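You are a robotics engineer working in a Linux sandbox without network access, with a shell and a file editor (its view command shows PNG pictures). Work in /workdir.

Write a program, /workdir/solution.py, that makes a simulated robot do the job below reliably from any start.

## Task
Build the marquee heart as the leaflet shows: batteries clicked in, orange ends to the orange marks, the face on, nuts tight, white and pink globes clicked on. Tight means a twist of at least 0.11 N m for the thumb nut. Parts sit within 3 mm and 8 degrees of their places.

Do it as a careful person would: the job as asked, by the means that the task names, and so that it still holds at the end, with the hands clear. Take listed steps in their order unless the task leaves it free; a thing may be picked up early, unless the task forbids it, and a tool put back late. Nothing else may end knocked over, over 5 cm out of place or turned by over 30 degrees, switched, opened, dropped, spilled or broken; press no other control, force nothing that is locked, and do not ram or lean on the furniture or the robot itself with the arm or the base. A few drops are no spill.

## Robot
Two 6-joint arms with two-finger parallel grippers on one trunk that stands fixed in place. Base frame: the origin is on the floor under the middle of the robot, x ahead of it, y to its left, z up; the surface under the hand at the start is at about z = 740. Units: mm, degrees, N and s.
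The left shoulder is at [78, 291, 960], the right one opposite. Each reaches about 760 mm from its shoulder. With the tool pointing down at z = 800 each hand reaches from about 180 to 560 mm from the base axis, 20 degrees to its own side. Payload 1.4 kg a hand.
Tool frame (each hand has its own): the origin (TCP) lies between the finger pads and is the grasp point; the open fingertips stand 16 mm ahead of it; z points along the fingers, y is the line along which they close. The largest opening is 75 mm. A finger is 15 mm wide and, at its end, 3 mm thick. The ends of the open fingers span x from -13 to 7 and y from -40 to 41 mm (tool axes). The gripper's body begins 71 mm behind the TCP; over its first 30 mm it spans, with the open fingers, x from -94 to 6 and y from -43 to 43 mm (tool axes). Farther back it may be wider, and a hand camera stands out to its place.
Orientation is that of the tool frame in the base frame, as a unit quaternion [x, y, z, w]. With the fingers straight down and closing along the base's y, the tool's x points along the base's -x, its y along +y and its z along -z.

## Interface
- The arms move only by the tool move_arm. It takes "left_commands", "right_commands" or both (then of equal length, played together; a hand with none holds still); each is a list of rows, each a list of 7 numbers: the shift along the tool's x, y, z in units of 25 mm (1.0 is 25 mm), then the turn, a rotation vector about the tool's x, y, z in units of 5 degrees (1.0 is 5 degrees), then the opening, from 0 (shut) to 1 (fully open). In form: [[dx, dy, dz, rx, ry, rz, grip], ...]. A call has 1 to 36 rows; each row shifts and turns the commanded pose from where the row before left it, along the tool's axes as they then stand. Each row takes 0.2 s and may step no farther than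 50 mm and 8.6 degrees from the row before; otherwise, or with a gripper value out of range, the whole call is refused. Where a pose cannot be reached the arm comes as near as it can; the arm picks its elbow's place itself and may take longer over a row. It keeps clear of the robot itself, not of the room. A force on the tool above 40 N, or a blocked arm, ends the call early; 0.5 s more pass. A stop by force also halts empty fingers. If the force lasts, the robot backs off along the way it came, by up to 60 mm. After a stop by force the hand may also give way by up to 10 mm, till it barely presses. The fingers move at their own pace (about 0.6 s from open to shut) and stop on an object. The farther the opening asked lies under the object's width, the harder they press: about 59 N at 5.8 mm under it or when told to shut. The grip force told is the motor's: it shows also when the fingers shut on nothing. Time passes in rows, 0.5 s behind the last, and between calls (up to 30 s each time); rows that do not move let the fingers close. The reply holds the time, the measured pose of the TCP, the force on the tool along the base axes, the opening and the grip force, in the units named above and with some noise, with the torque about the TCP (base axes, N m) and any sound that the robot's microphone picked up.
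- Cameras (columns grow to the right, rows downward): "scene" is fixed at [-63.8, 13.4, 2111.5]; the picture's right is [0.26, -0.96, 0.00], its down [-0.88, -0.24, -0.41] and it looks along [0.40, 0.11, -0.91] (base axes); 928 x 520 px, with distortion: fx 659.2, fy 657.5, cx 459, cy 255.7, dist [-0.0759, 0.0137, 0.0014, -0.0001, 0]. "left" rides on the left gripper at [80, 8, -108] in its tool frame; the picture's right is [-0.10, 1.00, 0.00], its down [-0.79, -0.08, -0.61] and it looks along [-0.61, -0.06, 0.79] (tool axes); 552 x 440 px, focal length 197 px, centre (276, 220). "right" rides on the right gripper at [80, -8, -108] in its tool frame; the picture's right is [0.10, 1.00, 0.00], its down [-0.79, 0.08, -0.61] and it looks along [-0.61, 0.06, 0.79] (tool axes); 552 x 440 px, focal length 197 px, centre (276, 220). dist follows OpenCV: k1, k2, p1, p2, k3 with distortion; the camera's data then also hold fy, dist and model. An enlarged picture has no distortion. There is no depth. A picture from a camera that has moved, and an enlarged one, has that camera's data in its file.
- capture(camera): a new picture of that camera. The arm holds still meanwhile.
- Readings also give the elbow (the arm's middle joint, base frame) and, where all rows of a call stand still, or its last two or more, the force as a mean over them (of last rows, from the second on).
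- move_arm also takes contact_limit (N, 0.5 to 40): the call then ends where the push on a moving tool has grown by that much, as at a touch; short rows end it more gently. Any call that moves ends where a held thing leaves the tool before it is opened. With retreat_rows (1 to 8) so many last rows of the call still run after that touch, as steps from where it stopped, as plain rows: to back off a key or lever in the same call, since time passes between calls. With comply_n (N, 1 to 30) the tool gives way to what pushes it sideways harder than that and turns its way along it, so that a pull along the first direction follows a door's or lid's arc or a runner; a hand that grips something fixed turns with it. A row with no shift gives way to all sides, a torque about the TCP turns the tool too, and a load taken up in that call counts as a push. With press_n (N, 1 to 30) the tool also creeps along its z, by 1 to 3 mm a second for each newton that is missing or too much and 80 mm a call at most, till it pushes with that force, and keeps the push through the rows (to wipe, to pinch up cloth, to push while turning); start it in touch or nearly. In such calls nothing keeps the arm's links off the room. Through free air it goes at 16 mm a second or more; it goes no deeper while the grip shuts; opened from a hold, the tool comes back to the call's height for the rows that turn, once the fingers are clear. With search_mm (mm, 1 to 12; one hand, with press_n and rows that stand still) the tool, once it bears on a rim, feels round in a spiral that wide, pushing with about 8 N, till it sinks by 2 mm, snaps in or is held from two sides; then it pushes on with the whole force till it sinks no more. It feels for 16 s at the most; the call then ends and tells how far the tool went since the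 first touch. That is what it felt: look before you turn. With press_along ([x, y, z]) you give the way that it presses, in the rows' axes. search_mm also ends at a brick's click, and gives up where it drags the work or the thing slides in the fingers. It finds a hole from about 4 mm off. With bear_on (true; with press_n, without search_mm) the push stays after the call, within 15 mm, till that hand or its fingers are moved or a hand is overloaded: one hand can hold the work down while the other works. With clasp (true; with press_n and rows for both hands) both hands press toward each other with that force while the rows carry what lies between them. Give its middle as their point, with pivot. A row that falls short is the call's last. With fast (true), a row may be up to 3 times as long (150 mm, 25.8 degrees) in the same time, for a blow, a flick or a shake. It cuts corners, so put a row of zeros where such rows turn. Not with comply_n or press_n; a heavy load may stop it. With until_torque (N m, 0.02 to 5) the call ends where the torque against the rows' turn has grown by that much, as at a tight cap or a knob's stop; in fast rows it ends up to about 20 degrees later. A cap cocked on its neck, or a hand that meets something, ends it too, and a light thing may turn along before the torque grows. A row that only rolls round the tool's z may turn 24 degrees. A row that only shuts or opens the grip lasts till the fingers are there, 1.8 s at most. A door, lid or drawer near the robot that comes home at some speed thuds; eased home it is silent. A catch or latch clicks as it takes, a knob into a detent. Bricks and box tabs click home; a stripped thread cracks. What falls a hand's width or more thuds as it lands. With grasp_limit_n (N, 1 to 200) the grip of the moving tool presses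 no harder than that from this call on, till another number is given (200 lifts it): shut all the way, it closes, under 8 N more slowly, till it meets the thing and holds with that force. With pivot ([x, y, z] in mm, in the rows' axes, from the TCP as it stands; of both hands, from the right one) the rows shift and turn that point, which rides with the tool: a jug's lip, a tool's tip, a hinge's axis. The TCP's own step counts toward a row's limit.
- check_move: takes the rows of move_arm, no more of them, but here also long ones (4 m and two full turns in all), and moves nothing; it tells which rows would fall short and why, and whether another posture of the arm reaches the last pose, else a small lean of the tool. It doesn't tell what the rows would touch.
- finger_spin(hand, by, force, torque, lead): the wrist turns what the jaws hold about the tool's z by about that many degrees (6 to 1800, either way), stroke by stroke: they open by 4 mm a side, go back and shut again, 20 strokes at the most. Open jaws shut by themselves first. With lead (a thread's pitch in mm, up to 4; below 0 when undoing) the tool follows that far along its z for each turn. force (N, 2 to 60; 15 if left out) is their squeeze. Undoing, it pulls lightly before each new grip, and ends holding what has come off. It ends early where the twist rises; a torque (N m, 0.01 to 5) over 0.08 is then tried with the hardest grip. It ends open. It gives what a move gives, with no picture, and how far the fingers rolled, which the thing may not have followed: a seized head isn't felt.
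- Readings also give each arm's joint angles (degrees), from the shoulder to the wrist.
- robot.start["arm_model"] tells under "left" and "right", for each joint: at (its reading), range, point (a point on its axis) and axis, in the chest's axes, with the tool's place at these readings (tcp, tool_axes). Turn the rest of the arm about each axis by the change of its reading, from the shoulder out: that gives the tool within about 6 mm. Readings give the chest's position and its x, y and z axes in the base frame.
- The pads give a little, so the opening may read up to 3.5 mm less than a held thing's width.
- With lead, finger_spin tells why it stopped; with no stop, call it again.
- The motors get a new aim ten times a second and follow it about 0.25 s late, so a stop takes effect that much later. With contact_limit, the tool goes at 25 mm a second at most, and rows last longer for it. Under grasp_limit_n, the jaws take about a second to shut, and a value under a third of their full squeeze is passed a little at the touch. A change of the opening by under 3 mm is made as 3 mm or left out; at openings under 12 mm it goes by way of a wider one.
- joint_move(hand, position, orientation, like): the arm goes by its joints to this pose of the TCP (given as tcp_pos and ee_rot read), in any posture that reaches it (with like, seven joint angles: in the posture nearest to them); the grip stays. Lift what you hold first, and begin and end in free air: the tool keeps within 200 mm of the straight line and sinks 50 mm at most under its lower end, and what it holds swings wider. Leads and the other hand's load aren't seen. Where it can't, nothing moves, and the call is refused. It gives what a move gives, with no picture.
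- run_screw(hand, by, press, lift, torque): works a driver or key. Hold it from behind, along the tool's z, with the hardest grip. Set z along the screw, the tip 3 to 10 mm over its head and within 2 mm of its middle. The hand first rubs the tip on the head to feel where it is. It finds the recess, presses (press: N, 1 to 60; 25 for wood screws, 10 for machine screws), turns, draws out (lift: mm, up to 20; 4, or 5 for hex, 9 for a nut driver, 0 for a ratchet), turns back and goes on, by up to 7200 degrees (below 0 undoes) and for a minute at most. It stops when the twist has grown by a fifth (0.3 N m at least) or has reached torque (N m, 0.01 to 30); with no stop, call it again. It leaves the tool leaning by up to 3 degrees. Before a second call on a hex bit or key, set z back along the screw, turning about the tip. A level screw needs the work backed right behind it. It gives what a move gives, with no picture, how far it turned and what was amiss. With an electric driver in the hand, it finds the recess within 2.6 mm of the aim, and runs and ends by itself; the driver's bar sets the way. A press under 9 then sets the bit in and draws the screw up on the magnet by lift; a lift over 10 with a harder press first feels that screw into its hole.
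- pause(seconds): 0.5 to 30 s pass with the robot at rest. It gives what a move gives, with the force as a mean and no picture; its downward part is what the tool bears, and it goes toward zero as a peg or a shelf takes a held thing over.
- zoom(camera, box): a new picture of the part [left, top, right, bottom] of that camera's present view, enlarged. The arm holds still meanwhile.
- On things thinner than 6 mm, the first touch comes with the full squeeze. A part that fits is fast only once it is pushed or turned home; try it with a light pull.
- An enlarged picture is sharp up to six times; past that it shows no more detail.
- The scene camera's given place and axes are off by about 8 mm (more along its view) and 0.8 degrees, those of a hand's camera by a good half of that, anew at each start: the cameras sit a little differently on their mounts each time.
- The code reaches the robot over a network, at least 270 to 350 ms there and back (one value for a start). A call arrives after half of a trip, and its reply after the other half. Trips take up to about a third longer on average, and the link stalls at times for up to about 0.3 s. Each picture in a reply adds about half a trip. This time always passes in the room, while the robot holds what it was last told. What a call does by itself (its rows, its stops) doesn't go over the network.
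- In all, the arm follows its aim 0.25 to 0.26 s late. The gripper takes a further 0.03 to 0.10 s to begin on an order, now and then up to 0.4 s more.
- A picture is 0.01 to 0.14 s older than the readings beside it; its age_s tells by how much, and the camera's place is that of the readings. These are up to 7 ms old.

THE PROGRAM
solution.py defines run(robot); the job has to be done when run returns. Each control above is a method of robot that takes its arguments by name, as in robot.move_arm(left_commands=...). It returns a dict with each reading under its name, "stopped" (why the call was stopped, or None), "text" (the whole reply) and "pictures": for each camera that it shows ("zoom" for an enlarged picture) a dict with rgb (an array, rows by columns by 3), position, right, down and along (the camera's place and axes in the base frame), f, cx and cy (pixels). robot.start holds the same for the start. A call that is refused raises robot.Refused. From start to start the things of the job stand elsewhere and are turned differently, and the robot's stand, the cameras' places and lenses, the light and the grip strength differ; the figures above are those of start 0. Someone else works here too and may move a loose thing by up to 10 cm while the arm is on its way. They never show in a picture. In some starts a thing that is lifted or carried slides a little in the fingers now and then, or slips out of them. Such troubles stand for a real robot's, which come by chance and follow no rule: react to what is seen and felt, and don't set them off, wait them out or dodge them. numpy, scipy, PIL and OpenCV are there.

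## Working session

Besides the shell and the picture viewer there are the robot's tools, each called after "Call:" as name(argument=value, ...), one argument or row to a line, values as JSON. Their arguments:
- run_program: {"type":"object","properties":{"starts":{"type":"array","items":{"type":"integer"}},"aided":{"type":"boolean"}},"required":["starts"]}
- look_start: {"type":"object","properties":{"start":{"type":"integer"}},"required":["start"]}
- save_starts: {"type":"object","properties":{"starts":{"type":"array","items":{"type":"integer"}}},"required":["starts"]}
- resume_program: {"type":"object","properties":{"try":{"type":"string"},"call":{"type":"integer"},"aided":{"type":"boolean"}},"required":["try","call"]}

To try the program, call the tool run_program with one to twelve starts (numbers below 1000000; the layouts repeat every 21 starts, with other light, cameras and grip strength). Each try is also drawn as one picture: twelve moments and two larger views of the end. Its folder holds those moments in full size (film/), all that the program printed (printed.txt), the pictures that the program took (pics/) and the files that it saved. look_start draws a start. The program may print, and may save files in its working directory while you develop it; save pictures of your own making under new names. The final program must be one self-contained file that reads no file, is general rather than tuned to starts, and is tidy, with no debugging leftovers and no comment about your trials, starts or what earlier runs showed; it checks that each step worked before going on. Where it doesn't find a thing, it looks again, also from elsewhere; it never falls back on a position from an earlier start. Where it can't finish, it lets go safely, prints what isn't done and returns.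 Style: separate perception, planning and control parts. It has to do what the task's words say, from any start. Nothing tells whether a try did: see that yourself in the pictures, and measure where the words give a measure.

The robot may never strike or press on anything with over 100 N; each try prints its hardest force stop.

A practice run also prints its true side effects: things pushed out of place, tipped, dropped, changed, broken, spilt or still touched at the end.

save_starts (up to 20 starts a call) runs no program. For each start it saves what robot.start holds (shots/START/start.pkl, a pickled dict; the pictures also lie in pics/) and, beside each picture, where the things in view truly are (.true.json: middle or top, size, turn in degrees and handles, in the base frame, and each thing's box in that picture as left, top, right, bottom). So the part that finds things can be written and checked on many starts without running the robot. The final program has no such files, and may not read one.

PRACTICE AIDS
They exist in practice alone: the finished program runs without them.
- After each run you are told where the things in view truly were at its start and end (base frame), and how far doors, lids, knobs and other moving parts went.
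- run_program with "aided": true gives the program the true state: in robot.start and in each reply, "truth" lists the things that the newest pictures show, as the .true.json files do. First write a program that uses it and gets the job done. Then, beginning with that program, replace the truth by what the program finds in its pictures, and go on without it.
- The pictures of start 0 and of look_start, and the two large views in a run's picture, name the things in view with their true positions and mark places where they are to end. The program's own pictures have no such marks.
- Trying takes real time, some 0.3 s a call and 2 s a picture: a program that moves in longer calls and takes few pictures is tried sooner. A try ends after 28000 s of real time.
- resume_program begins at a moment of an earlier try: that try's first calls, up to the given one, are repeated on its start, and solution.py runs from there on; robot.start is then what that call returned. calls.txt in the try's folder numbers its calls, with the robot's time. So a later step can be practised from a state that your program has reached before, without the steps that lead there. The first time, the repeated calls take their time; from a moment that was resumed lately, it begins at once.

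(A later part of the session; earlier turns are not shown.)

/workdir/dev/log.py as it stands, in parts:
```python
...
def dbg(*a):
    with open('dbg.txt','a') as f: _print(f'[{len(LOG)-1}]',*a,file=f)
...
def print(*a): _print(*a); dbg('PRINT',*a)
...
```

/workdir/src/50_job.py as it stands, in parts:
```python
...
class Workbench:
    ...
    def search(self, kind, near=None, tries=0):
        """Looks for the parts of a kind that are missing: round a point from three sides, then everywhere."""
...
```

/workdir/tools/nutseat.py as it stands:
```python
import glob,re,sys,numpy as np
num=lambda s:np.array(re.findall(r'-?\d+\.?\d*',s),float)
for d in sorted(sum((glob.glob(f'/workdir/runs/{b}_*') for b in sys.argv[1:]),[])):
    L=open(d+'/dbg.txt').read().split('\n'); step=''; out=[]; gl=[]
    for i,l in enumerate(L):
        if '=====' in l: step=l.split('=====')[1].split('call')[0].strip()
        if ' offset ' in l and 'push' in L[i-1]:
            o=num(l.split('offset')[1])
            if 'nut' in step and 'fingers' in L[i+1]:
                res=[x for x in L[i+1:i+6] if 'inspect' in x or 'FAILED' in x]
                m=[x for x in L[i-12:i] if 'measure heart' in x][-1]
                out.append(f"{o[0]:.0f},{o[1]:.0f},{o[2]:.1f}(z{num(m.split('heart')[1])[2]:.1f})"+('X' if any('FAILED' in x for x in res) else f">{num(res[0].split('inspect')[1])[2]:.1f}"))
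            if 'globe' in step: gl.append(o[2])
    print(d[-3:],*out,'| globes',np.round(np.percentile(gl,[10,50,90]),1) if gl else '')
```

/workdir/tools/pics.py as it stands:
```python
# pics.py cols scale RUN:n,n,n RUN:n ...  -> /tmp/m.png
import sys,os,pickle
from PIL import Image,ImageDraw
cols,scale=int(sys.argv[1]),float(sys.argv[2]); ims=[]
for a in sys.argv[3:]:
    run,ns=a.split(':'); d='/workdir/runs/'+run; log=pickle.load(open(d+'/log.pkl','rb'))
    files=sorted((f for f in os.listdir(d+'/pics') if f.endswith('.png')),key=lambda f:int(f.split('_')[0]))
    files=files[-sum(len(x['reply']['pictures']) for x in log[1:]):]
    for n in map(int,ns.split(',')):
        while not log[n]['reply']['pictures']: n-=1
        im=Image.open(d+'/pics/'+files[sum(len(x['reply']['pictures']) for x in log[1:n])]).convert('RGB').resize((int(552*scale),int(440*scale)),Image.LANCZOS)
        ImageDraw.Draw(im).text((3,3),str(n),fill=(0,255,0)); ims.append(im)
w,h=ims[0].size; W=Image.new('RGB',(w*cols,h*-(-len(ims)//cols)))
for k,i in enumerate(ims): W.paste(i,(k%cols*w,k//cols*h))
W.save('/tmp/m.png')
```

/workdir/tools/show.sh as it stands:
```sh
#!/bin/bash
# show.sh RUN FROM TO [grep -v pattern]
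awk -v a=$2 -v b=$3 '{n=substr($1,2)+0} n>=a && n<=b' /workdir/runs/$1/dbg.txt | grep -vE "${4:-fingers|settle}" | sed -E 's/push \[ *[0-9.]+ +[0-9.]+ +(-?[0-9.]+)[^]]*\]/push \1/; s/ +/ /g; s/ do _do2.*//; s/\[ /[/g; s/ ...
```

```bash
cd /workdir && W=170 tools/show.sh 024_start430 322 375 "fingers|settle" | head -30; sed -n '/^class Thing/,$p' src/20_perception.py
```

```text
[322] inspect [0.3 0.4 2.6 -0.6 -1. 0.1] true [474.0, -46.0, 760.0] tilt 53 yaw -97.0
[322] ===== the face call 322 t 612.5
[322] plan face L pick [506.7 265.7 763.] ax [0. 0. -1.] place [404.8 31.9 789.8] ax [0. 0. -1.] last
[325] plan face L pick [505.2 266.2 763.] ax [0. 0. -1.] place [404.8 31.9 789.8] ax [0. 0. -1.] last
[327] measure face [1.83 -.09 -.22 -0.2 -.08 .06] q.78 n361
[332] hold [-13.1 75.7 23.1] ax [-.01 .01 -1.] q.74 n284 true [465.0, 318.0, 781.0] tilt 0 yaw 101.0
[335] hold [-12.9 75.5 23.6] ax [-0. .01 -1.] q.81 n285 true [468.0, -92.0, 817.0] tilt 1 yaw -96.0
[336] measure box [.74 .32 2.56 -.32 .23 -.63] q.64 n208
[338] hold [-13. 75.6 23.2] ax [0. .01 -1.] q.83 n285 true [443.0, -39.0, 793.0] tilt 1 yaw -97.0
[340] hold [-12.9 75.8 22.9] ax [.01 -.01 -1.] q.64 n284 true [444.0, -41.0, 781.0] tilt 2 yaw -97.0
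[343] hold [-13. 75.5 23.6] ax [0. .01 -1.] q.84 n286 true [467.0, -93.0, 816.0] tilt 2 yaw -97.0
[344] measure box [-2.03 1.28 2.07 -.39 0.2 -.63] q.63 n215
[346] hold [-13. 75.6 23.6] ax [0. .01 -1.] q.84 n286 true [439.0, -38.0, 794.0] tilt 1 yaw -98.0
[348] hold [-13. 76. 22.4] ax [.03 -.01 -1.] q.63 n280 true [442.0, -40.0, 780.0] tilt 2 yaw -97.0
[351] hold [-13.2 75.6 23.2] ax [.02 .01 -1.] q.86 n287 true [467.0, -93.0, 818.0] tilt 2 yaw -98.0
[352] measure box [-.21 .02 2.21 -0.4 .27 -.17] q.64 n214
[354] hold [-13.3 75.6 23.3] ax [.02 .01 -1.] q.83 n287 true [439.0, -38.0, 794.0] tilt 1 yaw -98.0
[356] hold [-13.2 75.8 22.9] ax [.03 -0. -1.] q.64 n286 true [442.0, -40.0, 781.0] tilt 2 yaw -98.0
[359] hold [-13.3 75.5 23.2] ax [.03 .01 -1.] q.83 n287 true [465.0, -92.0, 819.0] tilt 1 yaw -98.0
[360] measure box [-.69 .34 2. -.39 .23 -.31] q.65 n211
[362] hold [-13.3 75.6 23.3] ax [.03 .01 -1.] q.87 n288 true [439.0, -37.0, 794.0] tilt 1 yaw -98.0
[364] hold [-13.2 75.8 22.9] ax [.03 -0. -1.] q.65 n288 true [442.0, -40.0, 781.0] tilt 1 yaw -98.0
[367] hold [-13.3 75.5 23.3] ax [.03 .01 -1.] q.85 n287 true [465.0, -93.0, 820.0] tilt 0 yaw -99.0
[368] measure box [-.45 .25 2.25 -.42 .21 -.29] q.64 n215
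[370] hold [-13.4 75.6 23.4] ax [.03 .01 -1.] q.84 n288 true [439.0, -38.0, 796.0] tilt 1 yaw -98.0
[372] hold [-13.4 75.7 22.8] ax [.04 -0. -1.] q.64 n288 true [441.0, -39.0, 781.0] tilt 2 yaw -98.0
[373] FAILED it doesn't go over the posts < lay_face_on put_face_on persist
[373] PRINT the face: it doesn't go over the posts
class Thing:
    kind: str
    pose: np.ndarray
    quality: float = 0.0  # how well it was seen
    views: dict = field(default_factory=dict)  # close looks at it as it now lies, with where each showed it
    seat: np.ndarray = None  # its pose in the frame of the box, once it is built in
    tries: int = 0  # how often it has been chosen

    @property
    def centre(self):
        return pos(self.pose)

    @property
    def axis(self):
        return axis_of(self.pose)

    @property
    def solids(self):
        return [carry(self.pose, corners) for corners, _ in SHAPES[self.kind].solids]

    @property
    def bulk(self):
        return self.solids + [carry(self.pose, corners) for corners in SHAPES[self.kind].slabs]


def looks_like(kind, colours):
    """Which colours are those of this kind of thing (of a battery: its blue part)."""
    red, green, blue = np.moveaxis(colours, -1, 0)
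    if kind == "white globe":
        return (green > 0.7) & (red < 1.22 * green) & (blue > 0.8 * green) & (blue < 1.12 * red)
    if kind == "pink globe":
        return (red > 1.25 * green) & (blue > 1.1 * green) & (blue > 0.5 * red) & (red > 0.45)
    if kind == "nut":
        return (green - blue > 0.33 * red) & (green > 0.6 * red) & (red > 0.2)
    if kind == "orange":
        return (green < 0.66 * red) & (green > 0.42 * red) & (blue < 0.62 * green) & (red > 0.6)
    return (blue > 1.4 * red) & (blue > 0.3)


def roundness(view, light, grid, cell):
    """For each point of a grid, how much of a ball's outline shows round it."""
    slope = np.stack(np.gradient(light)[::-1], -1)
    slope = (slope / np.maximum(length(slope), 0.03)[..., None]).astype(np.float32)
    lean = (grid - view.eye)[..., :2] / (view.eye - grid)[..., 2:]
    cells = np.stack(np.indices(light.shape)[::-1], -1)
    total = 0
    for way in circle(20):
        stretched = way + lean * (lean @ way / (1 + np.hypot(1, length(lean))))[..., None]
        there = cv2.remap(slope, (cells + stretched * BALL / cell).astype(np.float32), None, cv2.INTER_NEAREST)
        total = total + (there @ way) ** 4 / 20
    return cv2.GaussianBlur(total, (0, 0), 0.7) - 0.1


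def spots(view, kind, centre, radius):
    """Points near centre where the picture has a patch of that kind's colour and size."""
    cell = 1.5
    ticks = np.arange(-radius - 24, radius + 24, cell)
    grid = at_height(np.stack(np.meshgrid(ticks, ticks), -1) + centre[:2], centre[2])
    colours, seen = from_above(view, grid)
    alike = (looks_like(kind, colours) & seen).astype(np.float32)
    score = cv2.GaussianBlur(alike, (0, 0), 6 / cell)
    if kind == "white globe":
        score = (score > 0.75) * roundness(view, colours @ LIGHT, grid, cell)
    peaks = (score == ndimage.maximum_filter(score, 13)) & (score > 0.33) & (length(grid - centre) < radius)
    labels, count = ndimage.label(ndimage.binary_dilation(peaks, iterations=2))
    return [grid[labels == i].mean(0) for i in range(1, count + 1)]


def likely_poses(view, kind, spot):
    """The ways in which a thing that shows at this spot may be lying."""
    around = at_height(circle(12), 0)
    if kind == "nut":
        return [frame_along(axis, spot + shift * axis) for axis in (Z, -Z, *around) for shift in (0, 3.5)]
    if kind == "battery":
        orange = looks_like("orange", view.colours(view.project(
            spot + np.arange(12, 42, 2)[:, None, None] * at_height(circle(72), 0))))
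        axis = at_height(circle(72), 0)[np.argmax(ndimage.uniform_filter1d(orange.mean(0), 5, mode="wrap"))]
        return [frame_along(axis, spot + shift * axis) for shift in (0, 4, 8, 12, 16)]
    axes = [Z, *(around + 0.15 * Z), *(around[::2] - 0.7 * Z), *(around[1::2] + Z)]
    return [frame_along(axis, spot) for axis in axes]


def has_colour(view, thing):
    middle = thing.centre - (thing.kind == "battery") * 8 * thing.axis
    ring = view.project(middle) + circle(16) * 5.5 * view.f / view.depth(middle)
    return looks_like(thing.kind, view.colours(ring[None])).mean() > 0.45


def fit_leaning(views, shape, spot, others):
    """The best fit of a part that leans on something at a spot."""
    axes = np.r_[at_height(circle(8), 1), at_height(circle(8), -1)]
    return max((fit(views, shape, frame_along(axis, spot), spread_of(4, 5, 15, 20), others, (4, 2, 2, 1))
                for axis in axes), key=lambda sighting: sighting.merit)


def fit_held(view, kind, hold, slack):
    """How a thing sits in the fingers: within slack (mm) of a given hold, unless it has clearly slid."""
    shape = SHAPES[kind]
    stayed = fit([view], shape, view.tool @ hold, slack * spread_of(1, 1, 1.5, 1.5), reaches=(slack + 1, 1.5, 1))
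    if stayed.share > 0.85:
        return stayed
    slides = [np.r_[0.82 * shift, -hold[1, 3], 0.57 * shift, 0, tilt * DEG, 0]
              for shift, tilt in product(np.arange(-7.5, 8, 2.5), (-36, -18, 0, 18, 36))]
    slid = max((fit([view], shape, view.tool @ nudged(hold, slide), spread_of(1.5, 1.5, 6, 6), reaches=(2, 1.5, 1))
                for slide in slides), key=lambda sighting: sighting.merit)
    return slid if slid.share > max(stayed.share + 0.14, 0.6) else stayed


def marked_end(views, box, holder):
    """The direction along the box's x in which a battery holder has its orange mark."""
    ends = [carry(box, at_height(holder + np.c_[np.full(9, side * (HOLDER_END - 2)), -6:6:9j], HOLDER_TOP))
            for side in (-1, 1)]
    looks = [from_above(view, np.array(ends)) for view in views]
    redness = sum((colours @ REDNESS).sum(1) for colours, seen in looks if seen.all())
    return X if redness[1] > redness[0] else -X


def sharpness(view, points):
    """How well a picture shows these points: from near, from above and enlarged."""
    sight = view.eye - points
    return view.shows(points) * 60 * view.f ** 0.3 * sight[..., 2] ** 2 / length(sight) ** 3


def mosaic(views, height):
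    """The colours of the map's cells at a height over the table, each from the pictures that show it best."""
    grid = at_height(GRID[::2, ::2] + 0.5, TABLE + height)
    total, weights = 0, 1e-30
    for view in views:
        weight = sharpness(view, grid)[..., None] ** 10
        total, weights = total + weight * view.colours(view.project(grid)), weights + weight
    return cv2.resize(np.float32(total / weights), GRID_SHAPE[::-1])


def patches(mask, width, area):
    """The outlines of a mask's patches that are at least so wide and so large."""
    solid = cv2.morphologyEx(np.uint8(mask), cv2.MORPH_OPEN, np.ones((width, width)))
    outlines = cv2.findContours(solid, cv2.RETR_EXTERNAL, cv2.CHAIN_APPROX_SIMPLE)[0]
    return [outline for outline in outlines if cv2.contourArea(outline) >= area]


def filled(outline):
    return cv2.fillPoly(np.zeros(GRID_SHAPE, np.uint8), [np.int32(np.round(outline))], 1) > 0


def rectangle_round(outline):
    return filled(cv2.boxPoints(cv2.minAreaRect(outline)))


def distance_from(mask):
    return cv2.distanceTransform(np.uint8(~mask), cv2.DIST_L2, 5)


def footprint(heart):
    return filled((carry(heart.pose, at_height(OUTLINE, 0))[:, :2] - GRID_ORIGIN)[:, ::-1])


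class Scene:
    """What is known of the table and of the things on it."""

    def __init__(self):
        x, y = np.moveaxis(GRID, -1, 0)
        self.walls = np.uint8(np.select([y < -590, in_trunk(GRID)], [WALL, 235]))
        self.ground = np.maximum(self.walls, np.uint8(np.clip(2 * (x - 600), 40, WALL)))
        self.level = np.zeros(GRID_SHAPE, np.uint8)  # the height of what things lie on
        self.open_table = np.ones(GRID_SHAPE, bool)
        self.front = 0  # x of the table's edge
        self.box = self.face = None
        self.parts = []

    @property
    def things(self):
        return [thing for thing in (self.box, self.face, *self.parts) if thing]

    @property
    def box_looks(self):
        return "box" if self.face.seat is None else "heart"

    def loose(self, kind):
        return [thing for thing in self.things if thing.kind == kind and thing.seat is None]

    def move_box(self, pose):
        """Notes where the box now stands, with all that is built into it."""
        self.box.pose = flat_on_table(pose)
        for thing in self.things:
            if thing.seat is not None:
                thing.pose = self.box.pose @ thing.seat

    def solids_near(self, point, radius, but=()):
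        return [solid for thing in self.things if thing not in but
                for solid in thing.solids if length(solid[0] - point) < radius]

    def map_table(self, views):
        """Finds the table's edge, the boards with their pegs, and the leaflet and the cartons behind."""
        colours = mosaic(views, BOARD_HEIGHT + 2)
        red, green, blue = np.moveaxis(colours, -1, 0)
        x, y = np.moveaxis(GRID, -1, 0)
        grey = (np.abs(red - blue) < 0.16 * green) & (green > 0.65)
        self.front = GRID_ORIGIN[0] + np.argmax(grey.mean(1) > 0.55)
        table = x >= self.front
        spare = table & (distance_from(footprint(self.box) | footprint(self.face)) > 14)

        tall = (x > 880) | ((x > 720) & (y > 470))
        pictures = patches(spare & (x > 580) & (green < 0.8 * red) & (blue > 0.9 * green), 9, 2500)
        if pictures:
            tall |= distance_from(rectangle_round(np.concatenate(pictures))) < 30
        boards = np.zeros(GRID_SHAPE, bool)
        brown = (blue < np.where(green < 0.78, 0.88, 0.75) * red) & (blue < green)
        brown |= distance_from(looks_like("battery", colours)) < 6
        for outline in patches(spare & ~tall & brown, 27, 3000):
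            patch = filled(outline)
            if x[patch].min() > 650:
                tall |= patch
            else:
                rectangle = rectangle_round(outline)
                boards |= rectangle if patch.sum() > 0.7 * rectangle.sum() else patch
        wood = np.median(green[boards]) if boards.any() else 1
        pegs = boards & (green > 1.45 * wood) & (blue < 0.85 * green) & (blue > 0.55 * green)

        self.level = np.uint8(BOARD_HEIGHT * boards)
        heights = self.level + PEG_HEIGHT * pegs + 2.2 * np.cumsum(tall, 0)
        self.ground = np.maximum(self.walls, np.uint8(heights.clip(max=WALL)))
        self.open_table = table & (self.ground < 30) & (x < 830)

    def support(self, point):
        """The z of what a thing at this point lies on."""
        for heart, height in ((self.face, FACE_PLATE), (self.box, BOX_FLOOR)):
            if cv2.pointPolygonTest(np.float32(OUTLINE), carry(inverse(heart.pose), point)[:2].tolist(), False) > 0:
                return heart.centre[2] + height
        return TABLE + on_map(self.level, point)

    def lift_of(self, thing):
        return min(solid[:, 2].min() for solid in thing.solids) - self.support(thing.centre)

    def likelihood(self, thing, expected):
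        """Up to 1, by how well a thing could rest in its pose, and whether that is the expected one."""
        toppling = "globe" in thing.kind and 8 * DEG < angle_between(thing.axis, Z) < 48 * DEG
        surprising = expected and angle_between(thing.axis, expected.axis) > 15 * DEG
        resting = np.interp(abs(self.lift_of(thing)), (3, 7), (1, 0.75))
        return resting * (0.3 if toppling else 1) * (0.9 if surprising else 1)

    def identify(self, views, kind, spot, expected=None):
        """The thing of that kind at a spot, if the pictures bear it out."""
        shape, others = SHAPES[kind], self.solids_near(spot, 70, but=[expected])
        if "globe" in kind:
            ball = Shape(shape.solids[:1], any_contrast=shape.any_contrast)
            ball = fit(views, ball, frame(position=spot), spread_of(5, 6, 1, 1), others, (5, 3, 2))
            if ball.share < 0.35:
                return None
            spot = pos(ball.pose)

        def refined(guesses, reaches):
            tilts = [15 if "globe" in kind and guess[2, 2] < 0.99 else 0.7 for guess in guesses]
            tries = [fit(views, shape, guess, spread_of(4, 5, tilt, 20), others, reaches)
                     for guess, tilt in zip(guesses, tilts)]
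            return sorted(tries, key=lambda seen: seen.merit * self.likelihood(Thing(kind, seen.pose), expected))

        guesses = [seen.pose for seen in refined(likely_poses(views[-1], kind, spot), (4, 2))[-4:]]
        if expected:
            guesses += [frame(rot(expected.pose), spot + shift) for shift in (ORIGIN, *at_height(3 * circle(6), 0))]
        best = refined(guesses, (2, 1))[-1]
        if kind == "nut" and best.share < 0.8:
            leaning = fit_leaning(views, shape, pos(best.pose), others)
            best = leaning if leaning.share > max(best.share + 0.12, 0.7) else best
        thing = Thing(kind, best.pose, best.share)
        unmistakable = kind == "nut" and best.share > 0.85  # brass takes on the colour of what it mirrors
        if best.share < 0.5 or best.count < 15 or not (unmistakable or has_colour(views[-1], thing)):
            return None
        sight = views[-1].eye - thing.centre
        thing.pose = shifted(thing.pose, sight / sight[2] * max(-1.5 - self.lift_of(thing), 0))
        return thing

    def recheck(self, view, thing):
        """Revises a part's pose by a close picture. Returns whether it is still about where it was."""
        near = sorted(spots(view, thing.kind, thing.centre, 24), key=lambda spot: length(spot - thing.centre))
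        for spot in near + [thing.centre]:
            seen = self.identify([view], thing.kind, spot, thing)
            if seen and not self.is_known(view, thing.kind, seen.centre, but=thing):
                earlier = [old for old, there in thing.views.items() if in_line(old, seen.centre, there, 6)
                           and angle_between(there - old.eye, seen.centre - view.eye) > 12 * DEG]
                if earlier:
                    old = max(earlier, key=lambda old: length(old.eye - view.eye))
                    old.bring_in_line(thing.views[old], view.eye, seen.centre)
                    seen = self.identify([old, view], thing.kind, seen.centre, thing) or seen
                thing.pose = fit([view], SHAPES[thing.kind], seen.pose, spread_of(2, 0.3, 0.3, 1), reaches=(2, 1)).pose
                thing.quality, thing.views[view] = seen.quality, thing.centre
                return True
        return False

    def is_known(self, view, kind, point, also=(), but=None):
        return any(in_line(view, point, thing.centre) for thing in (*self.parts, *also)
                   if thing.kind == kind and thing is not but)

    def spot_things(self, views, kind, centre=None):
        """Things of a kind that show in the pictures (round a point, if one is given) and aren't known yet."""
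        found = []
        for view in views:
            middle = view.on_level(PICTURE * (0.5, 0.35), TABLE) if centre is None else centre
            candidates = spots(view, kind, at_height(middle, TABLE + 14), 230)
            if self.face.seat is not None:
                candidates += spots(view, kind, self.box.centre + (DECK + 12) * Z, 120)
            for spot in candidates:
                rests = on_map(self.open_table, spot) and 0 < spot[2] - self.support(spot) < 25
                among_posts = kind != "battery" and self.support(spot) == TABLE + BOX_FLOOR
                if not rests or among_posts or self.is_known(view, kind, spot, found):
                    continue
                helpers = sorted((other for other in views if other.shows(spot) and length(other.eye - view.eye) > 60),
                                 key=lambda other: sharpness(other, spot))[-2:]
                thing = self.identify([view], kind, spot)
                if thing and helpers:
                    thing = self.identify([*helpers, view], kind, thing.centre) or thing
                found += [thing] if thing and not self.is_known(view, kind, thing.centre, found) else []
        return found

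    def take_stock(self, views, kind, centre=None, tries=0):
        """Adds the parts of a kind that the pictures show; of too many, the doubtful ones are left out.

        Returns whether all are now accounted for."""
        found = self.spot_things(views, kind, centre)
        for thing in found:
            thing.tries = tries
        ranked = sorted([part for part in self.parts if part.kind == kind] + found,
                        key=lambda part: (part.seat is None, -part.quality))
        kept = [part for i, part in enumerate(ranked) if i < PARTS[kind] or part.quality > 0.72]
        self.parts = [part for part in self.parts if part.kind != kind] + kept
        return sum(part.seat is not None or part.quality > 0.68 for part in kept) >= PARTS[kind]


def in_line(view, a, b, within=17):
    """Whether two points show at nearly the same place."""
    return length(view.project(a) - view.project(b)) * view.depth(a) / view.f < within
```

```bash
cd /workdir && cat > /tmp/t7.py <<'E'
import glob,re,numpy as np
num=lambda s:np.array(re.findall(r'-?\d+\.?\d*',s),float)
T=[]
for d in sorted(glob.glob('/workdir/runs/02[34]_*')):
    for l in open(d+'/dbg.txt'):
        m=re.search(r'measure (box|heart) (.*)',l)
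        if m:
            v=num(m[2])
            if v[6]>=.45:
                t=np.hypot(v[3],v[4]); T.append((t,v[2]))
                if t>1.0: print(d[-3:],l.strip())
T=np.array(T); print(len(T),np.percentile(T,[1,50,90,99],axis=0))
E
python /tmp/t7.py | tail -30; W=150 tools/show.sh 024_start428 80 125 "settle"
```

```text
430 [313] measure box [-0.54  0.18  3.96 -1.87  1.12  0.15] q0.71 n623
430 [321] measure box [-1.43 -1.11  5.23 -1.73  1.23 -0.03] q0.74 n610
2142 [[ 0.02236068 -1.96      ]
 [ 0.16598131 -0.17      ]
 [ 0.33230995  0.44      ]
 [ 0.49761986  2.0577    ]]
[81] refresh battery True [339.3 -130.7 754.8] ax [1. -0. .01] q1.00 1 true [336.0, -131.0, 755.0] tilt 10 yaw 0.0
[81] plan battery L pick [336.8 -130.7 767.7] ax [.39 0. -.92] place [413.1 -7. 767.6] ax [-0. -.38 -.92] last
[83] refresh battery True [339.3 -130.3 756.] ax [1. -0. -.02] q1.00 2 true [336.0, -131.0, 755.0] tilt 10 yaw 0.0
[86] fingers 0 -> 12.6 41.4
[88] hold [2.2 0.9 12.6] ax [-.92 -.01 0.4] q1.00 n75 true [335.0, -128.0, 789.0] tilt 9 yaw 0.0
[89] STOPPED stopped in row 23 (left hand): the held thing left the tool; the commanded pose is now the measured one
[89] FAILED stopped in row 23 (left hand): the held thing left the tool; the commanded pose is now the measured one < command follow _follow2 go offer
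[89] PRINT battery 1: stopped in row 23 (left hand): the held thing left the tool; the commanded pose is now the measured one
[90] fingers 0 -> 0.0 18.0
[91] fingers 23 -> 23.0 0.0
[94] SEARCH battery (array([413.51, -9.57, 754.]), 1) [[339.0, -174.0, 755.0], [413.0, -9.0, 762.0]]
[94] plan battery R pick [413.4 -11.6 774.7] ax [.01 .39 -.92] place [413.1 -11.9 767.6] ax [0. .38 -.92] last
[97] refresh battery True [409.7 -11.5 766.4] ax [-.08 -1. -.04] q.92 1 true [409.0, -10.0, 760.0] tilt 15 yaw -90.0
[97] plan battery R pick [407.2 -14.3 779.] ax [.19 .41 -.89] place [413.1 -11.9 767.6] ax [0. .38 -.92] last
[99] refresh battery True [412.9 -9.2 760.] ax [-.03 -1. -.06] q.79 2 true [409.0, -10.0, 760.0] tilt 15 yaw -90.0
[99] plan battery R pick [416.1 -12.4 772.3] ax [-.22 .44 -.87] place [413.1 -11.9 767.6] ax [0. .38 -.92] last
[101] refresh battery True [414.5 -12.9 762.6] ax [.04 -1. -.02] q.70 3 true [409.0, -10.0, 760.0] tilt 15 yaw -90.0
[105] fingers 0 -> 12.6 43.0
[106] STOPPED stopped in row 7 (right hand): the held thing left the tool; the commanded pose is now the measured one
[106] FAILED stopped in row 7 (right hand): the held thing left the tool; the commanded pose is now the measured one < command follow _follow2 slide t
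[106] PRINT battery 1: stopped in row 7 (right hand): the held thing left the tool; the commanded pose is now the measured one
[107] fingers 0 -> 0.0 20.4
[108] fingers 23 -> 23.0 0.0
[111] SEARCH battery (array([414.02, -13.01, 754.]), 2) [[413.0, -7.0, 758.0], [339.0, -174.0, 755.0]]
[111] plan battery L pick [414.4 -4.5 770.5] ax [-0.1 -.38 -.92] place [413.1 -7. 767.6] ax [-0. -.38 -.92] last
[114] refresh battery True [411.3 -7.4 762.7] ax [-.03 -1. .04] q1.00 1 true [409.0, -10.0, 759.0] tilt 10 yaw -92.0
[114] plan battery L pick [410.2 -4.5 775.4] ax [.07 -.42 -.91] place [413.1 -7. 767.6] ax [-0. -.38 -.92] last
[116] refresh battery True [412.6 -9.1 760.2] ax [-.04 -1. .05] q.99 2 true [409.0, -10.0, 759.0] tilt 10 yaw -92.0
[121] fingers 0 -> 12.6 42.1
[123] hold [0.7 0.8 12.8] ax [-.93 -.01 .36] q.96 n72 true [408.0, -9.0, 795.0] tilt 10 yaw -92.0
[125] hold [0.7 0.8 12.7] ax [-.93 -.01 .36] q1.00 n72 true [408.0, -11.0, 780.0] tilt 5 yaw -91.0
```

```bash
cd /workdir && grep -n "FAILED" runs/024_start4{20,22,23}/dbg.txt | grep -v "brought into" | cut -c1-150; python tools/nutseat.py 024 | cut -c1-170
```

```text
runs/024_start420/dbg.txt:99:[209] FAILED it isn't on its seat < take_back inspect screw_nut_on persist do _do2 build run run
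runs/024_start420/dbg.txt:143:[275] FAILED it isn't on its seat < take_back inspect screw_nut_on persist do _do2 build run run
runs/024_start420/dbg.txt:172:[317] FAILED it has slid too far in the fingers < offer screw_nut_on persist do _do2 build run run <module> _run_code
runs/024_start422/dbg.txt:320:[498] FAILED it isn't on its seat < take_back inspect screw_nut_on persist do _do2 build run run
runs/024_start422/dbg.txt:837:[1212] FAILED it doesn't get tight < tighten screw_nut_on persist do _do2 build run run <module> _run_code
runs/024_start423/dbg.txt:8:[87] FAILED it isn't in the fingers < take bring_near persist prepare build run run <module> _run_code _run_module_as_main
runs/024_start423/dbg.txt:209:[360] FAILED it isn't on its stud < take_back screw_nut_on persist do _do2 build run run <module> _run_code
runs/024_start423/dbg.txt:330:[522] FAILED it isn't on its seat < take_back inspect screw_nut_on persist do _do2 build run run
420 -1,-0,3.3(z-1.9)X 1,2,2.7(z-1.0)X -1,-0,3.8(z-2.0)>3.6 -1,-0,3.4(z-1.4)>4.4 -1,1,4.0(z-1.6)>4.9 | globes [0.2 1.  2.9]
421 -2,1,2.5(z-0.9)>4.2 -1,-1,5.3(z-0.5)>5.5 -1,1,4.7(z-0.3)>4.8 | globes [-0.   0.8  1.2]
422 0,1,4.4(z-0.5)>4.0 -0,1,3.5(z-0.5)>1.5 1,-1,1.7(z-0.3)X -1,0,3.4(z-0.7)>-4.9 | globes [0.1 0.8 1.1]
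423 0,0,4.0(z-0.3)>4.3 4,3,2.2(z0.6)X 0,-0,3.0(z0.1)>4.7 -0,0,3.2(z-0.3)X 1,-0,4.5(z-0.1)>4.9 | globes [-0.   0.7  1. ]
425 -0,-1,2.7(z-0.4)>3.6 0,-0,3.7(z-1.2)>4.2 1,-0,2.9(z-1.4)>4.0 | globes [-0.1  1.1  1.8]
428 -0,0,4.5(z-0.0)>4.3 -1,-0,3.8(z-0.2)>4.0 -0,-0,4.6(z-0.3)>1.5 | globes [-0.2  0.5  1.5]
429 -0,-1,3.7(z-1.0)>4.1 0,1,3.4(z-0.9)>4.2 1,0,4.2(z0.0)>3.8 | globes [0.  0.8 1.8]
430 | globes 
432 -2,1,5.0(z0.2)>5.6 0,1,4.1(z-0.8)>4.1 0,0,4.2(z-1.0)>4.4 | globes [-0.1  0.8  1.5]
433 1,0,4.5(z-0.5)>4.4 -0,-0,2.9(z-0.7)>4.1 -1,-1,3.9(z-0.1)>4.6 | globes [0.2 0.8 1.3]
434 1,-0,6.5(z-0.7)>4.7 -1,-0,3.8(z-1.0)>4.2 1,-1,3.3(z-0.7)>4.2 | globes [-0.1  0.5  0.9]
438 0,0,3.8(z0.3)>4.2 -0,-1,3.5(z-0.2)>4.1 -0,-2,5.2(z-0.5)>5.2 | globes [0.4 0.9 1.5]
```

```bash
cd /workdir && for a in "024_start420 185 209" "024_start420 255 275" "024_start422 478 498" "024_start423 340 360" "024_start423 503 522"; do echo "--- $a"; W=140 tools/show.sh $a "settle|FAILED|PRINT|refresh"; done
```

```text
--- 024_start420 185 209
[186] fingers 31.0 -> 31.1 0.0
[188] plan nut L pick [393.4 6.2 769.8] ax [.24 .29 -.93] place [597.6 192.4 790.4] ax [.12 -.36 -.92] last
[189] plan nut L pick [393.4 6.2 769.8] ax [.24 .29 -.93] place [597.6 192.4 790.4] ax [.12 -.36 -.92] last
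[194] fingers 0 -> 19.8 22.9
[196] hold [-2.8 0.3 12.1] ax [.47 -.01 -.88] q.92 n131 
[199] hold [-3. 0.1 12.3] ax [.49 0. -.87] q1.00 n131 
[200] measure heart [4.59 -.43 -1.89 -.24 -.07 -.01] q1.00 n234
[201] offset [1.5 0.7 15.]
[202] offset [0.3 -0.2 13.9]
[203] offset [-1.2 -0.3 3.6]
[204] push -3. off [-1. -0.1 -0.3] F [-1.5 -0.1 2.6] M [.05 .04 .01] w 19.8
[204] offset [-1.1 -0.1 3.3]
[206] fingers 27.96 -> 27.8 0.0
[208] measure heart [.01 -1.09 -1.55 -.31 -.15 -.11] q1.00 n237
[209] plan nut L pick [600.7 184. 790.4] ax [.26 .28 -.92] place [600.7 184. 790.4] ax [.26 .28 -.92] last
--- 024_start420 255 275
[261] fingers 0 -> 19.7 21.9
[263] hold [-3.7 0.1 12.7] ax [0.5 .03 -.87] q1.00 n132 
[265] hold [-3.6 0.1 12.6] ax [0.5 .02 -.86] q1.00 n131 
[266] measure heart [-1.94 1.05 -1. -.05 -0.1 0.1] q.98 n208
[267] offset [-5.3 0.4 2.9]
[268] offset [0.2 -0.4 6.6]
[269] offset [1.9 1.3 3.]
[270] push -3. off [1.1 1.4 -0.3] F [0.7 0.2 3.9] M [0. .01 -.02] w 19.7
[270] offset [1.1 1.5 2.7]
[272] fingers 27.96 -> 27.7 0.2
[274] measure heart [-.86 .75 -1.05 -.09 -.18 .05] q.97 n181
[275] plan nut L pick [599.4 192.6 790.4] ax [.12 -.36 -.92] place [599.4 192.6 790.4] ax [.12 -.36 -.92] last
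--- 024_start422 478 498
[478] plan nut L pick [270.6 -230.3 760.3] ax [-.24 -.29 -.93] place [471.3 102.9 790.4] ax [-.02 -.38 -.92] last
[484] fingers 0 -> 19.6 25.2
[486] hold [-2.3 -1.4 12.6] ax [.49 .03 -.87] q1.00 n135 
[488] hold [-2.2 -1.4 12.4] ax [0.5 .03 -.86] q1.00 n135 
[489] measure heart [-.21 -.27 -.31 -.14 .18 .06] q.99 n179
[490] offset [-0.4 1.2 10.]
[491] offset [1. -0.4 11.]
[492] offset [0.8 -1.5 1.9]
[493] push -3. off [0.8 -1.1 -0.2] F [0.7 0.1 2.3] M [-.04 .01 .01] w 19.6
[493] offset [0.8 -1.1 1.7]
[495] fingers 27.96 -> 27.6 0.1
[497] measure heart [.14 -.54 -.55 -.13 .31 -.11] q1.00 n166
[498] plan nut L pick [471.2 99.5 791.1] ax [-.02 -.13 -.99] place [471.2 99.5 791.1] ax [-.02 -.13 -.99] last
--- 024_start423 340 360
[341] fingers 0 -> 19.6 21.1
[343] hold [2.3 0.4 10.] ax [-.61 0. -.79] q1.00 n54 
[345] hold [2.4 0.5 9.9] ax [-.61 -0. -.79] q1.00 n56 
[346] measure heart [-.54 -.79 -.44 -.15 .09 -.15] q.97 n246
[347] offset [-0.4 -0.8 13.5]
[348] offset [-2.6 -1.5 6.5]
[349] push -3. off [-2.9 -1.7 -0.1] F [-4. -3.8 3.4] M [0.1 -.08 0.] w 19.6
[349] offset [-3. -1.7 6.4]
[351] hold [2.9 0.3 9.9] ax [-0.6 -0. -0.8] q.86 n56 
[352] measure heart [-2.63 -3.26 .55 -.06 .01 -.86] q.95 n243
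[353] offset [-0.8 -1. 9.3]
[354] offset [4.3 3. 3.8]
[355] push -3. off [3.8 2.7 -1.6] F [2.7 2.4 1.7] M [-.04 .04 -.07] w 19.6
[355] offset [4. 2.8 2.2]
[357] fingers 27.96 -> 27.6 0.1
[359] measure heart [-1.23 -.04 .41 -.03 .07 -.04] q.98 n286
[360] inspect [-0.4 3.7 4.7 -3.3 -2.5 -0.3] 
[360] plan nut L pick [492.5 82.5 791.1] ax [-.02 -.13 -.99] place [491.3 80.2 791.1] ax [.09 .09 -.99] last
--- 024_start423 503 522
[503] plan nut L pick [322.6 -176.2 761.5] ax [.25 -.01 -.97] place [495.9 180.5 790.8] ax [.14 .22 -.97] last
[509] fingers 0 -> 19.6 21.4
[511] hold [1.9 -0.1 10.2] ax [.25 -0. -.97] q.96 n126 
[513] hold [2. -0.1 10.] ax [.25 -0. -.97] q.96 n126 
[514] measure heart [-.44 .13 -.35 -.01 -.02 -0.1] q.98 n220
[515] offset [-0.3 -0.9 11.8]
[516] offset [0.2 0.8 3.2]
[517] push -3. off [-0.1 0.4 -0.] F [-2.6 1.9 2.8] M [.03 -.05 -.01] w 19.8
[517] offset [-0.1 0.4 3.2]
[519] fingers 27.96 -> 27.8 0.3
[521] measure heart [-2.94 -1.37 -0. 0. -.12 1.56] q.99 n224
[522] plan nut L pick [491.9 181.1 791.1] ax [.07 .11 -.99] place [491.9 181.1 791.1] ax [.07 .11 -.99] last
```

```bash
cd /workdir && python tools/pics.py 4 0.62 024_start420:199,209,265,275 024_start422:488,498 024_start423:351,360,513,522; cp /tmp/m.png /tmp/m1.png; W=140 tools/show.sh 024_start422 499 600 "settle|PRINT|fingers" | head -60
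```

```text
[500] refresh nut True [468.5 81.5 778.9] ax [-.01 0. 1.] q.82 1 
[500] plan nut L pick [468.5 81.5 789.4] ax [.01 -0. -1.] place [471. 98.1 791.2] ax [0. 0. -1.] last
[502] refresh nut True [470.5 78. 778.7] ax [-.01 .01 1.] q.83 2 
[508] hold [-0.3 -1.1 11.3] ax [0. .01 -1.] q.81 n136 
[510] hold [-0.4 -1.2 11.4] ax [0. .01 -1.] q.78 n132 
[511] measure heart [-.45 -.05 -.66 -.46 .09 .12] q.93 n224
[512] offset [-0.3 0.5 10.8]
[513] offset [-1.1 0.1 3.4]
[514] push -3. off [-0.9 0.4 0.] F [-0.2 -0.6 3.9] M [.04 -.03 0.] w 19.6
[514] offset [-1. 0.4 3.4]
[518] measure heart [.53 0.6 -.63 -.26 .03 .04] q.90 n231
[519] inspect [0.3 0.4 -4.9 -0.2 -0.1 0.4] 
[521] push 0 off [0.2 0.4 4.3] F [-4.7 2.2 -1.5] M [0. .01 .02] w 33.6
[526] measure heart [-.07 -.18 -.57 -.27 .07 -.05] q.93 n231
[529] push -8 off [-1.4 2.4 -1.7] F [-2.9 1.3 8.2] M [.01 -.02 .03] w 19.6
[530] push -8 off [-1.3 3. -3.] F [-2.1 1.8 7.1] M [.04 -.11 .02] w 19.8
[531] push -8 off [-0.7 2.5 -3.6] F [2.7 -1.3 8.6] M [-.06 -.12 0.] w 19.8
[532] push 0 off [0.1 2.1 -3.1] F [3.4 -1.9 -0.5] M [.05 .01 .04] w 19.8
[535] measure heart [.06 -.48 -.66 -.33 -.04 .03] q.93 n222
[538] push -8 off [-0.4 2.7 -2.3] F [-2.2 1. 7.8] M [.06 -.06 .05] w 19.6
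[539] push -8 off [-0.2 3. -3.] F [0.8 0.3 8.9] M [-.04 -.14 .09] w 19.6
[540] push -8 off [0.4 2.9 -3.5] F [4.1 -1.4 8.2] M [.01 -.04 .02] w 19.6
[541] push 0 off [1. 2.6 -2.9] F [-0.1 0.6 -0.3] M [0. -.05 .07] w 19.6
[544] measure heart [.54 .46 -.41 -0.3 -.02 .22] q.93 n226
[547] push -8 off [-0.9 2.3 -2.4] F [-1.2 0.4 7.1] M [-.01 -.11 .09] w 19.6
[548] push -8 off [-1.1 2.3 -3.] F [1.2 -0.8 7.1] M [.04 -.14 .05] w 19.6
[549] push -8 off [-0.6 2.9 -4.2] F [1. -0.7 7.9] M [-.04 -.05 .07] w 19.8
[550] push 0 off [0. 2.6 -3.2] F [4.1 -1.9 -0.3] M [0. .02 .03] w 19.8
[553] measure heart [.09 -.07 -.53 -.28 0. -0.] q.92 n223
[556] push -8 off [-0.7 2.5 -1.4] F [-1.1 1.4 7.8] M [0. 0. .04] w 19.6
[557] push -8 off [-0.6 2.3 -3.] F [1. -1.3 7.9] M [0.1 -.11 0.1] w 19.6
[558] push -8 off [0. 2.1 -3.9] F [5.3 -3.9 7.8] M [.08 -.01 .09] w 19.8
[559] push 0 off [0.5 1.5 -3.1] F [1. 0. -0.1] M [.03 .02 .02] w 19.8
[562] measure heart [-.23 -.14 -.49 -.32 -.01 .01] q.94 n226
[565] push -8 off [-0.4 2.2 -1.8] F [-4.7 3. 8.7] M [-.05 -.07 .08] w 19.6
[566] push -8 off [-0. 2.7 -3.2] F [-3.5 1.6 8.] M [-.05 -0.2 0.1] w 19.6
[567] push -8 off [0.3 2.6 -4.1] F [2.5 -0.3 10.2] M [-.03 -.09 .06] w 19.8
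[568] push 0 off [0.8 2.2 -3.3] F [-1.1 1.4 0.] M [.04 0. .06] w 19.8
[571] measure heart [.88 .19 -.29 -.33 -.07 .18] q.93 n225
[574] push -8 off [-1.5 2.6 -3.] F [-4.8 1.9 7.9] M [-.01 -.15 .09] w 19.6
[575] push -8 off [-2.1 3.2 -3.6] F [-2.2 0.6 7.1] M [.07 -.18 .07] w 19.8
[576] push -8 off [-0.6 3.1 -4.1] F [0.8 0.3 8.] M [-.08 -.15 -.03] w 19.8
[577] push 0 off [-0.3 2.8 -3.3] F [-0.3 0.9 0.7] M [.05 -.01 .03] w 19.8
[580] measure heart [-.38 -.13 -.53 -.31 -.03 -0.] q.92 n226
[583] push -8 off [-0.5 3.1 -3.2] F [-3.1 1.2 9.] M [.03 -.04 .08] w 19.6
[584] push -8 off [-0.6 2.8 -3.5] F [-2.6 0.7 7.3] M [-.02 -.13 .05] w 19.6
[585] push -8 off [-0.1 2.7 -4.2] F [0.2 -0.4 8.5] M [.01 -.23 .07] w 19.8
[586] push 0 off [0.4 2.5 -3.3] F [2.4 -1.4 0.6] M [-.02 .01 .05] w 19.8
[589] measure heart [.01 -.22 -.43 -.29 -.02 -.02] q.93 n223
[592] push -8 off [0.3 2.9 -2.9] F [-3.4 0.3 6.9] M [0.1 -.01 .03] w 19.6
[593] push -8 off [0.6 2.5 -3.8] F [-1.3 0.6 6.7] M [.02 -.14 .05] w 19.6
[594] push -8 off [0.5 1.9 -4.3] F [1.8 -1.5 9.] M [-.06 -.19 .04] w 19.8
[595] push 0 off [1. 1.8 -3.4] F [2.7 -1.6 -0.1] M [.01 -.03 .06] w 19.8
[598] measure heart [.47 .11 -.36 -.28 -0. .18] q.93 n225
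```

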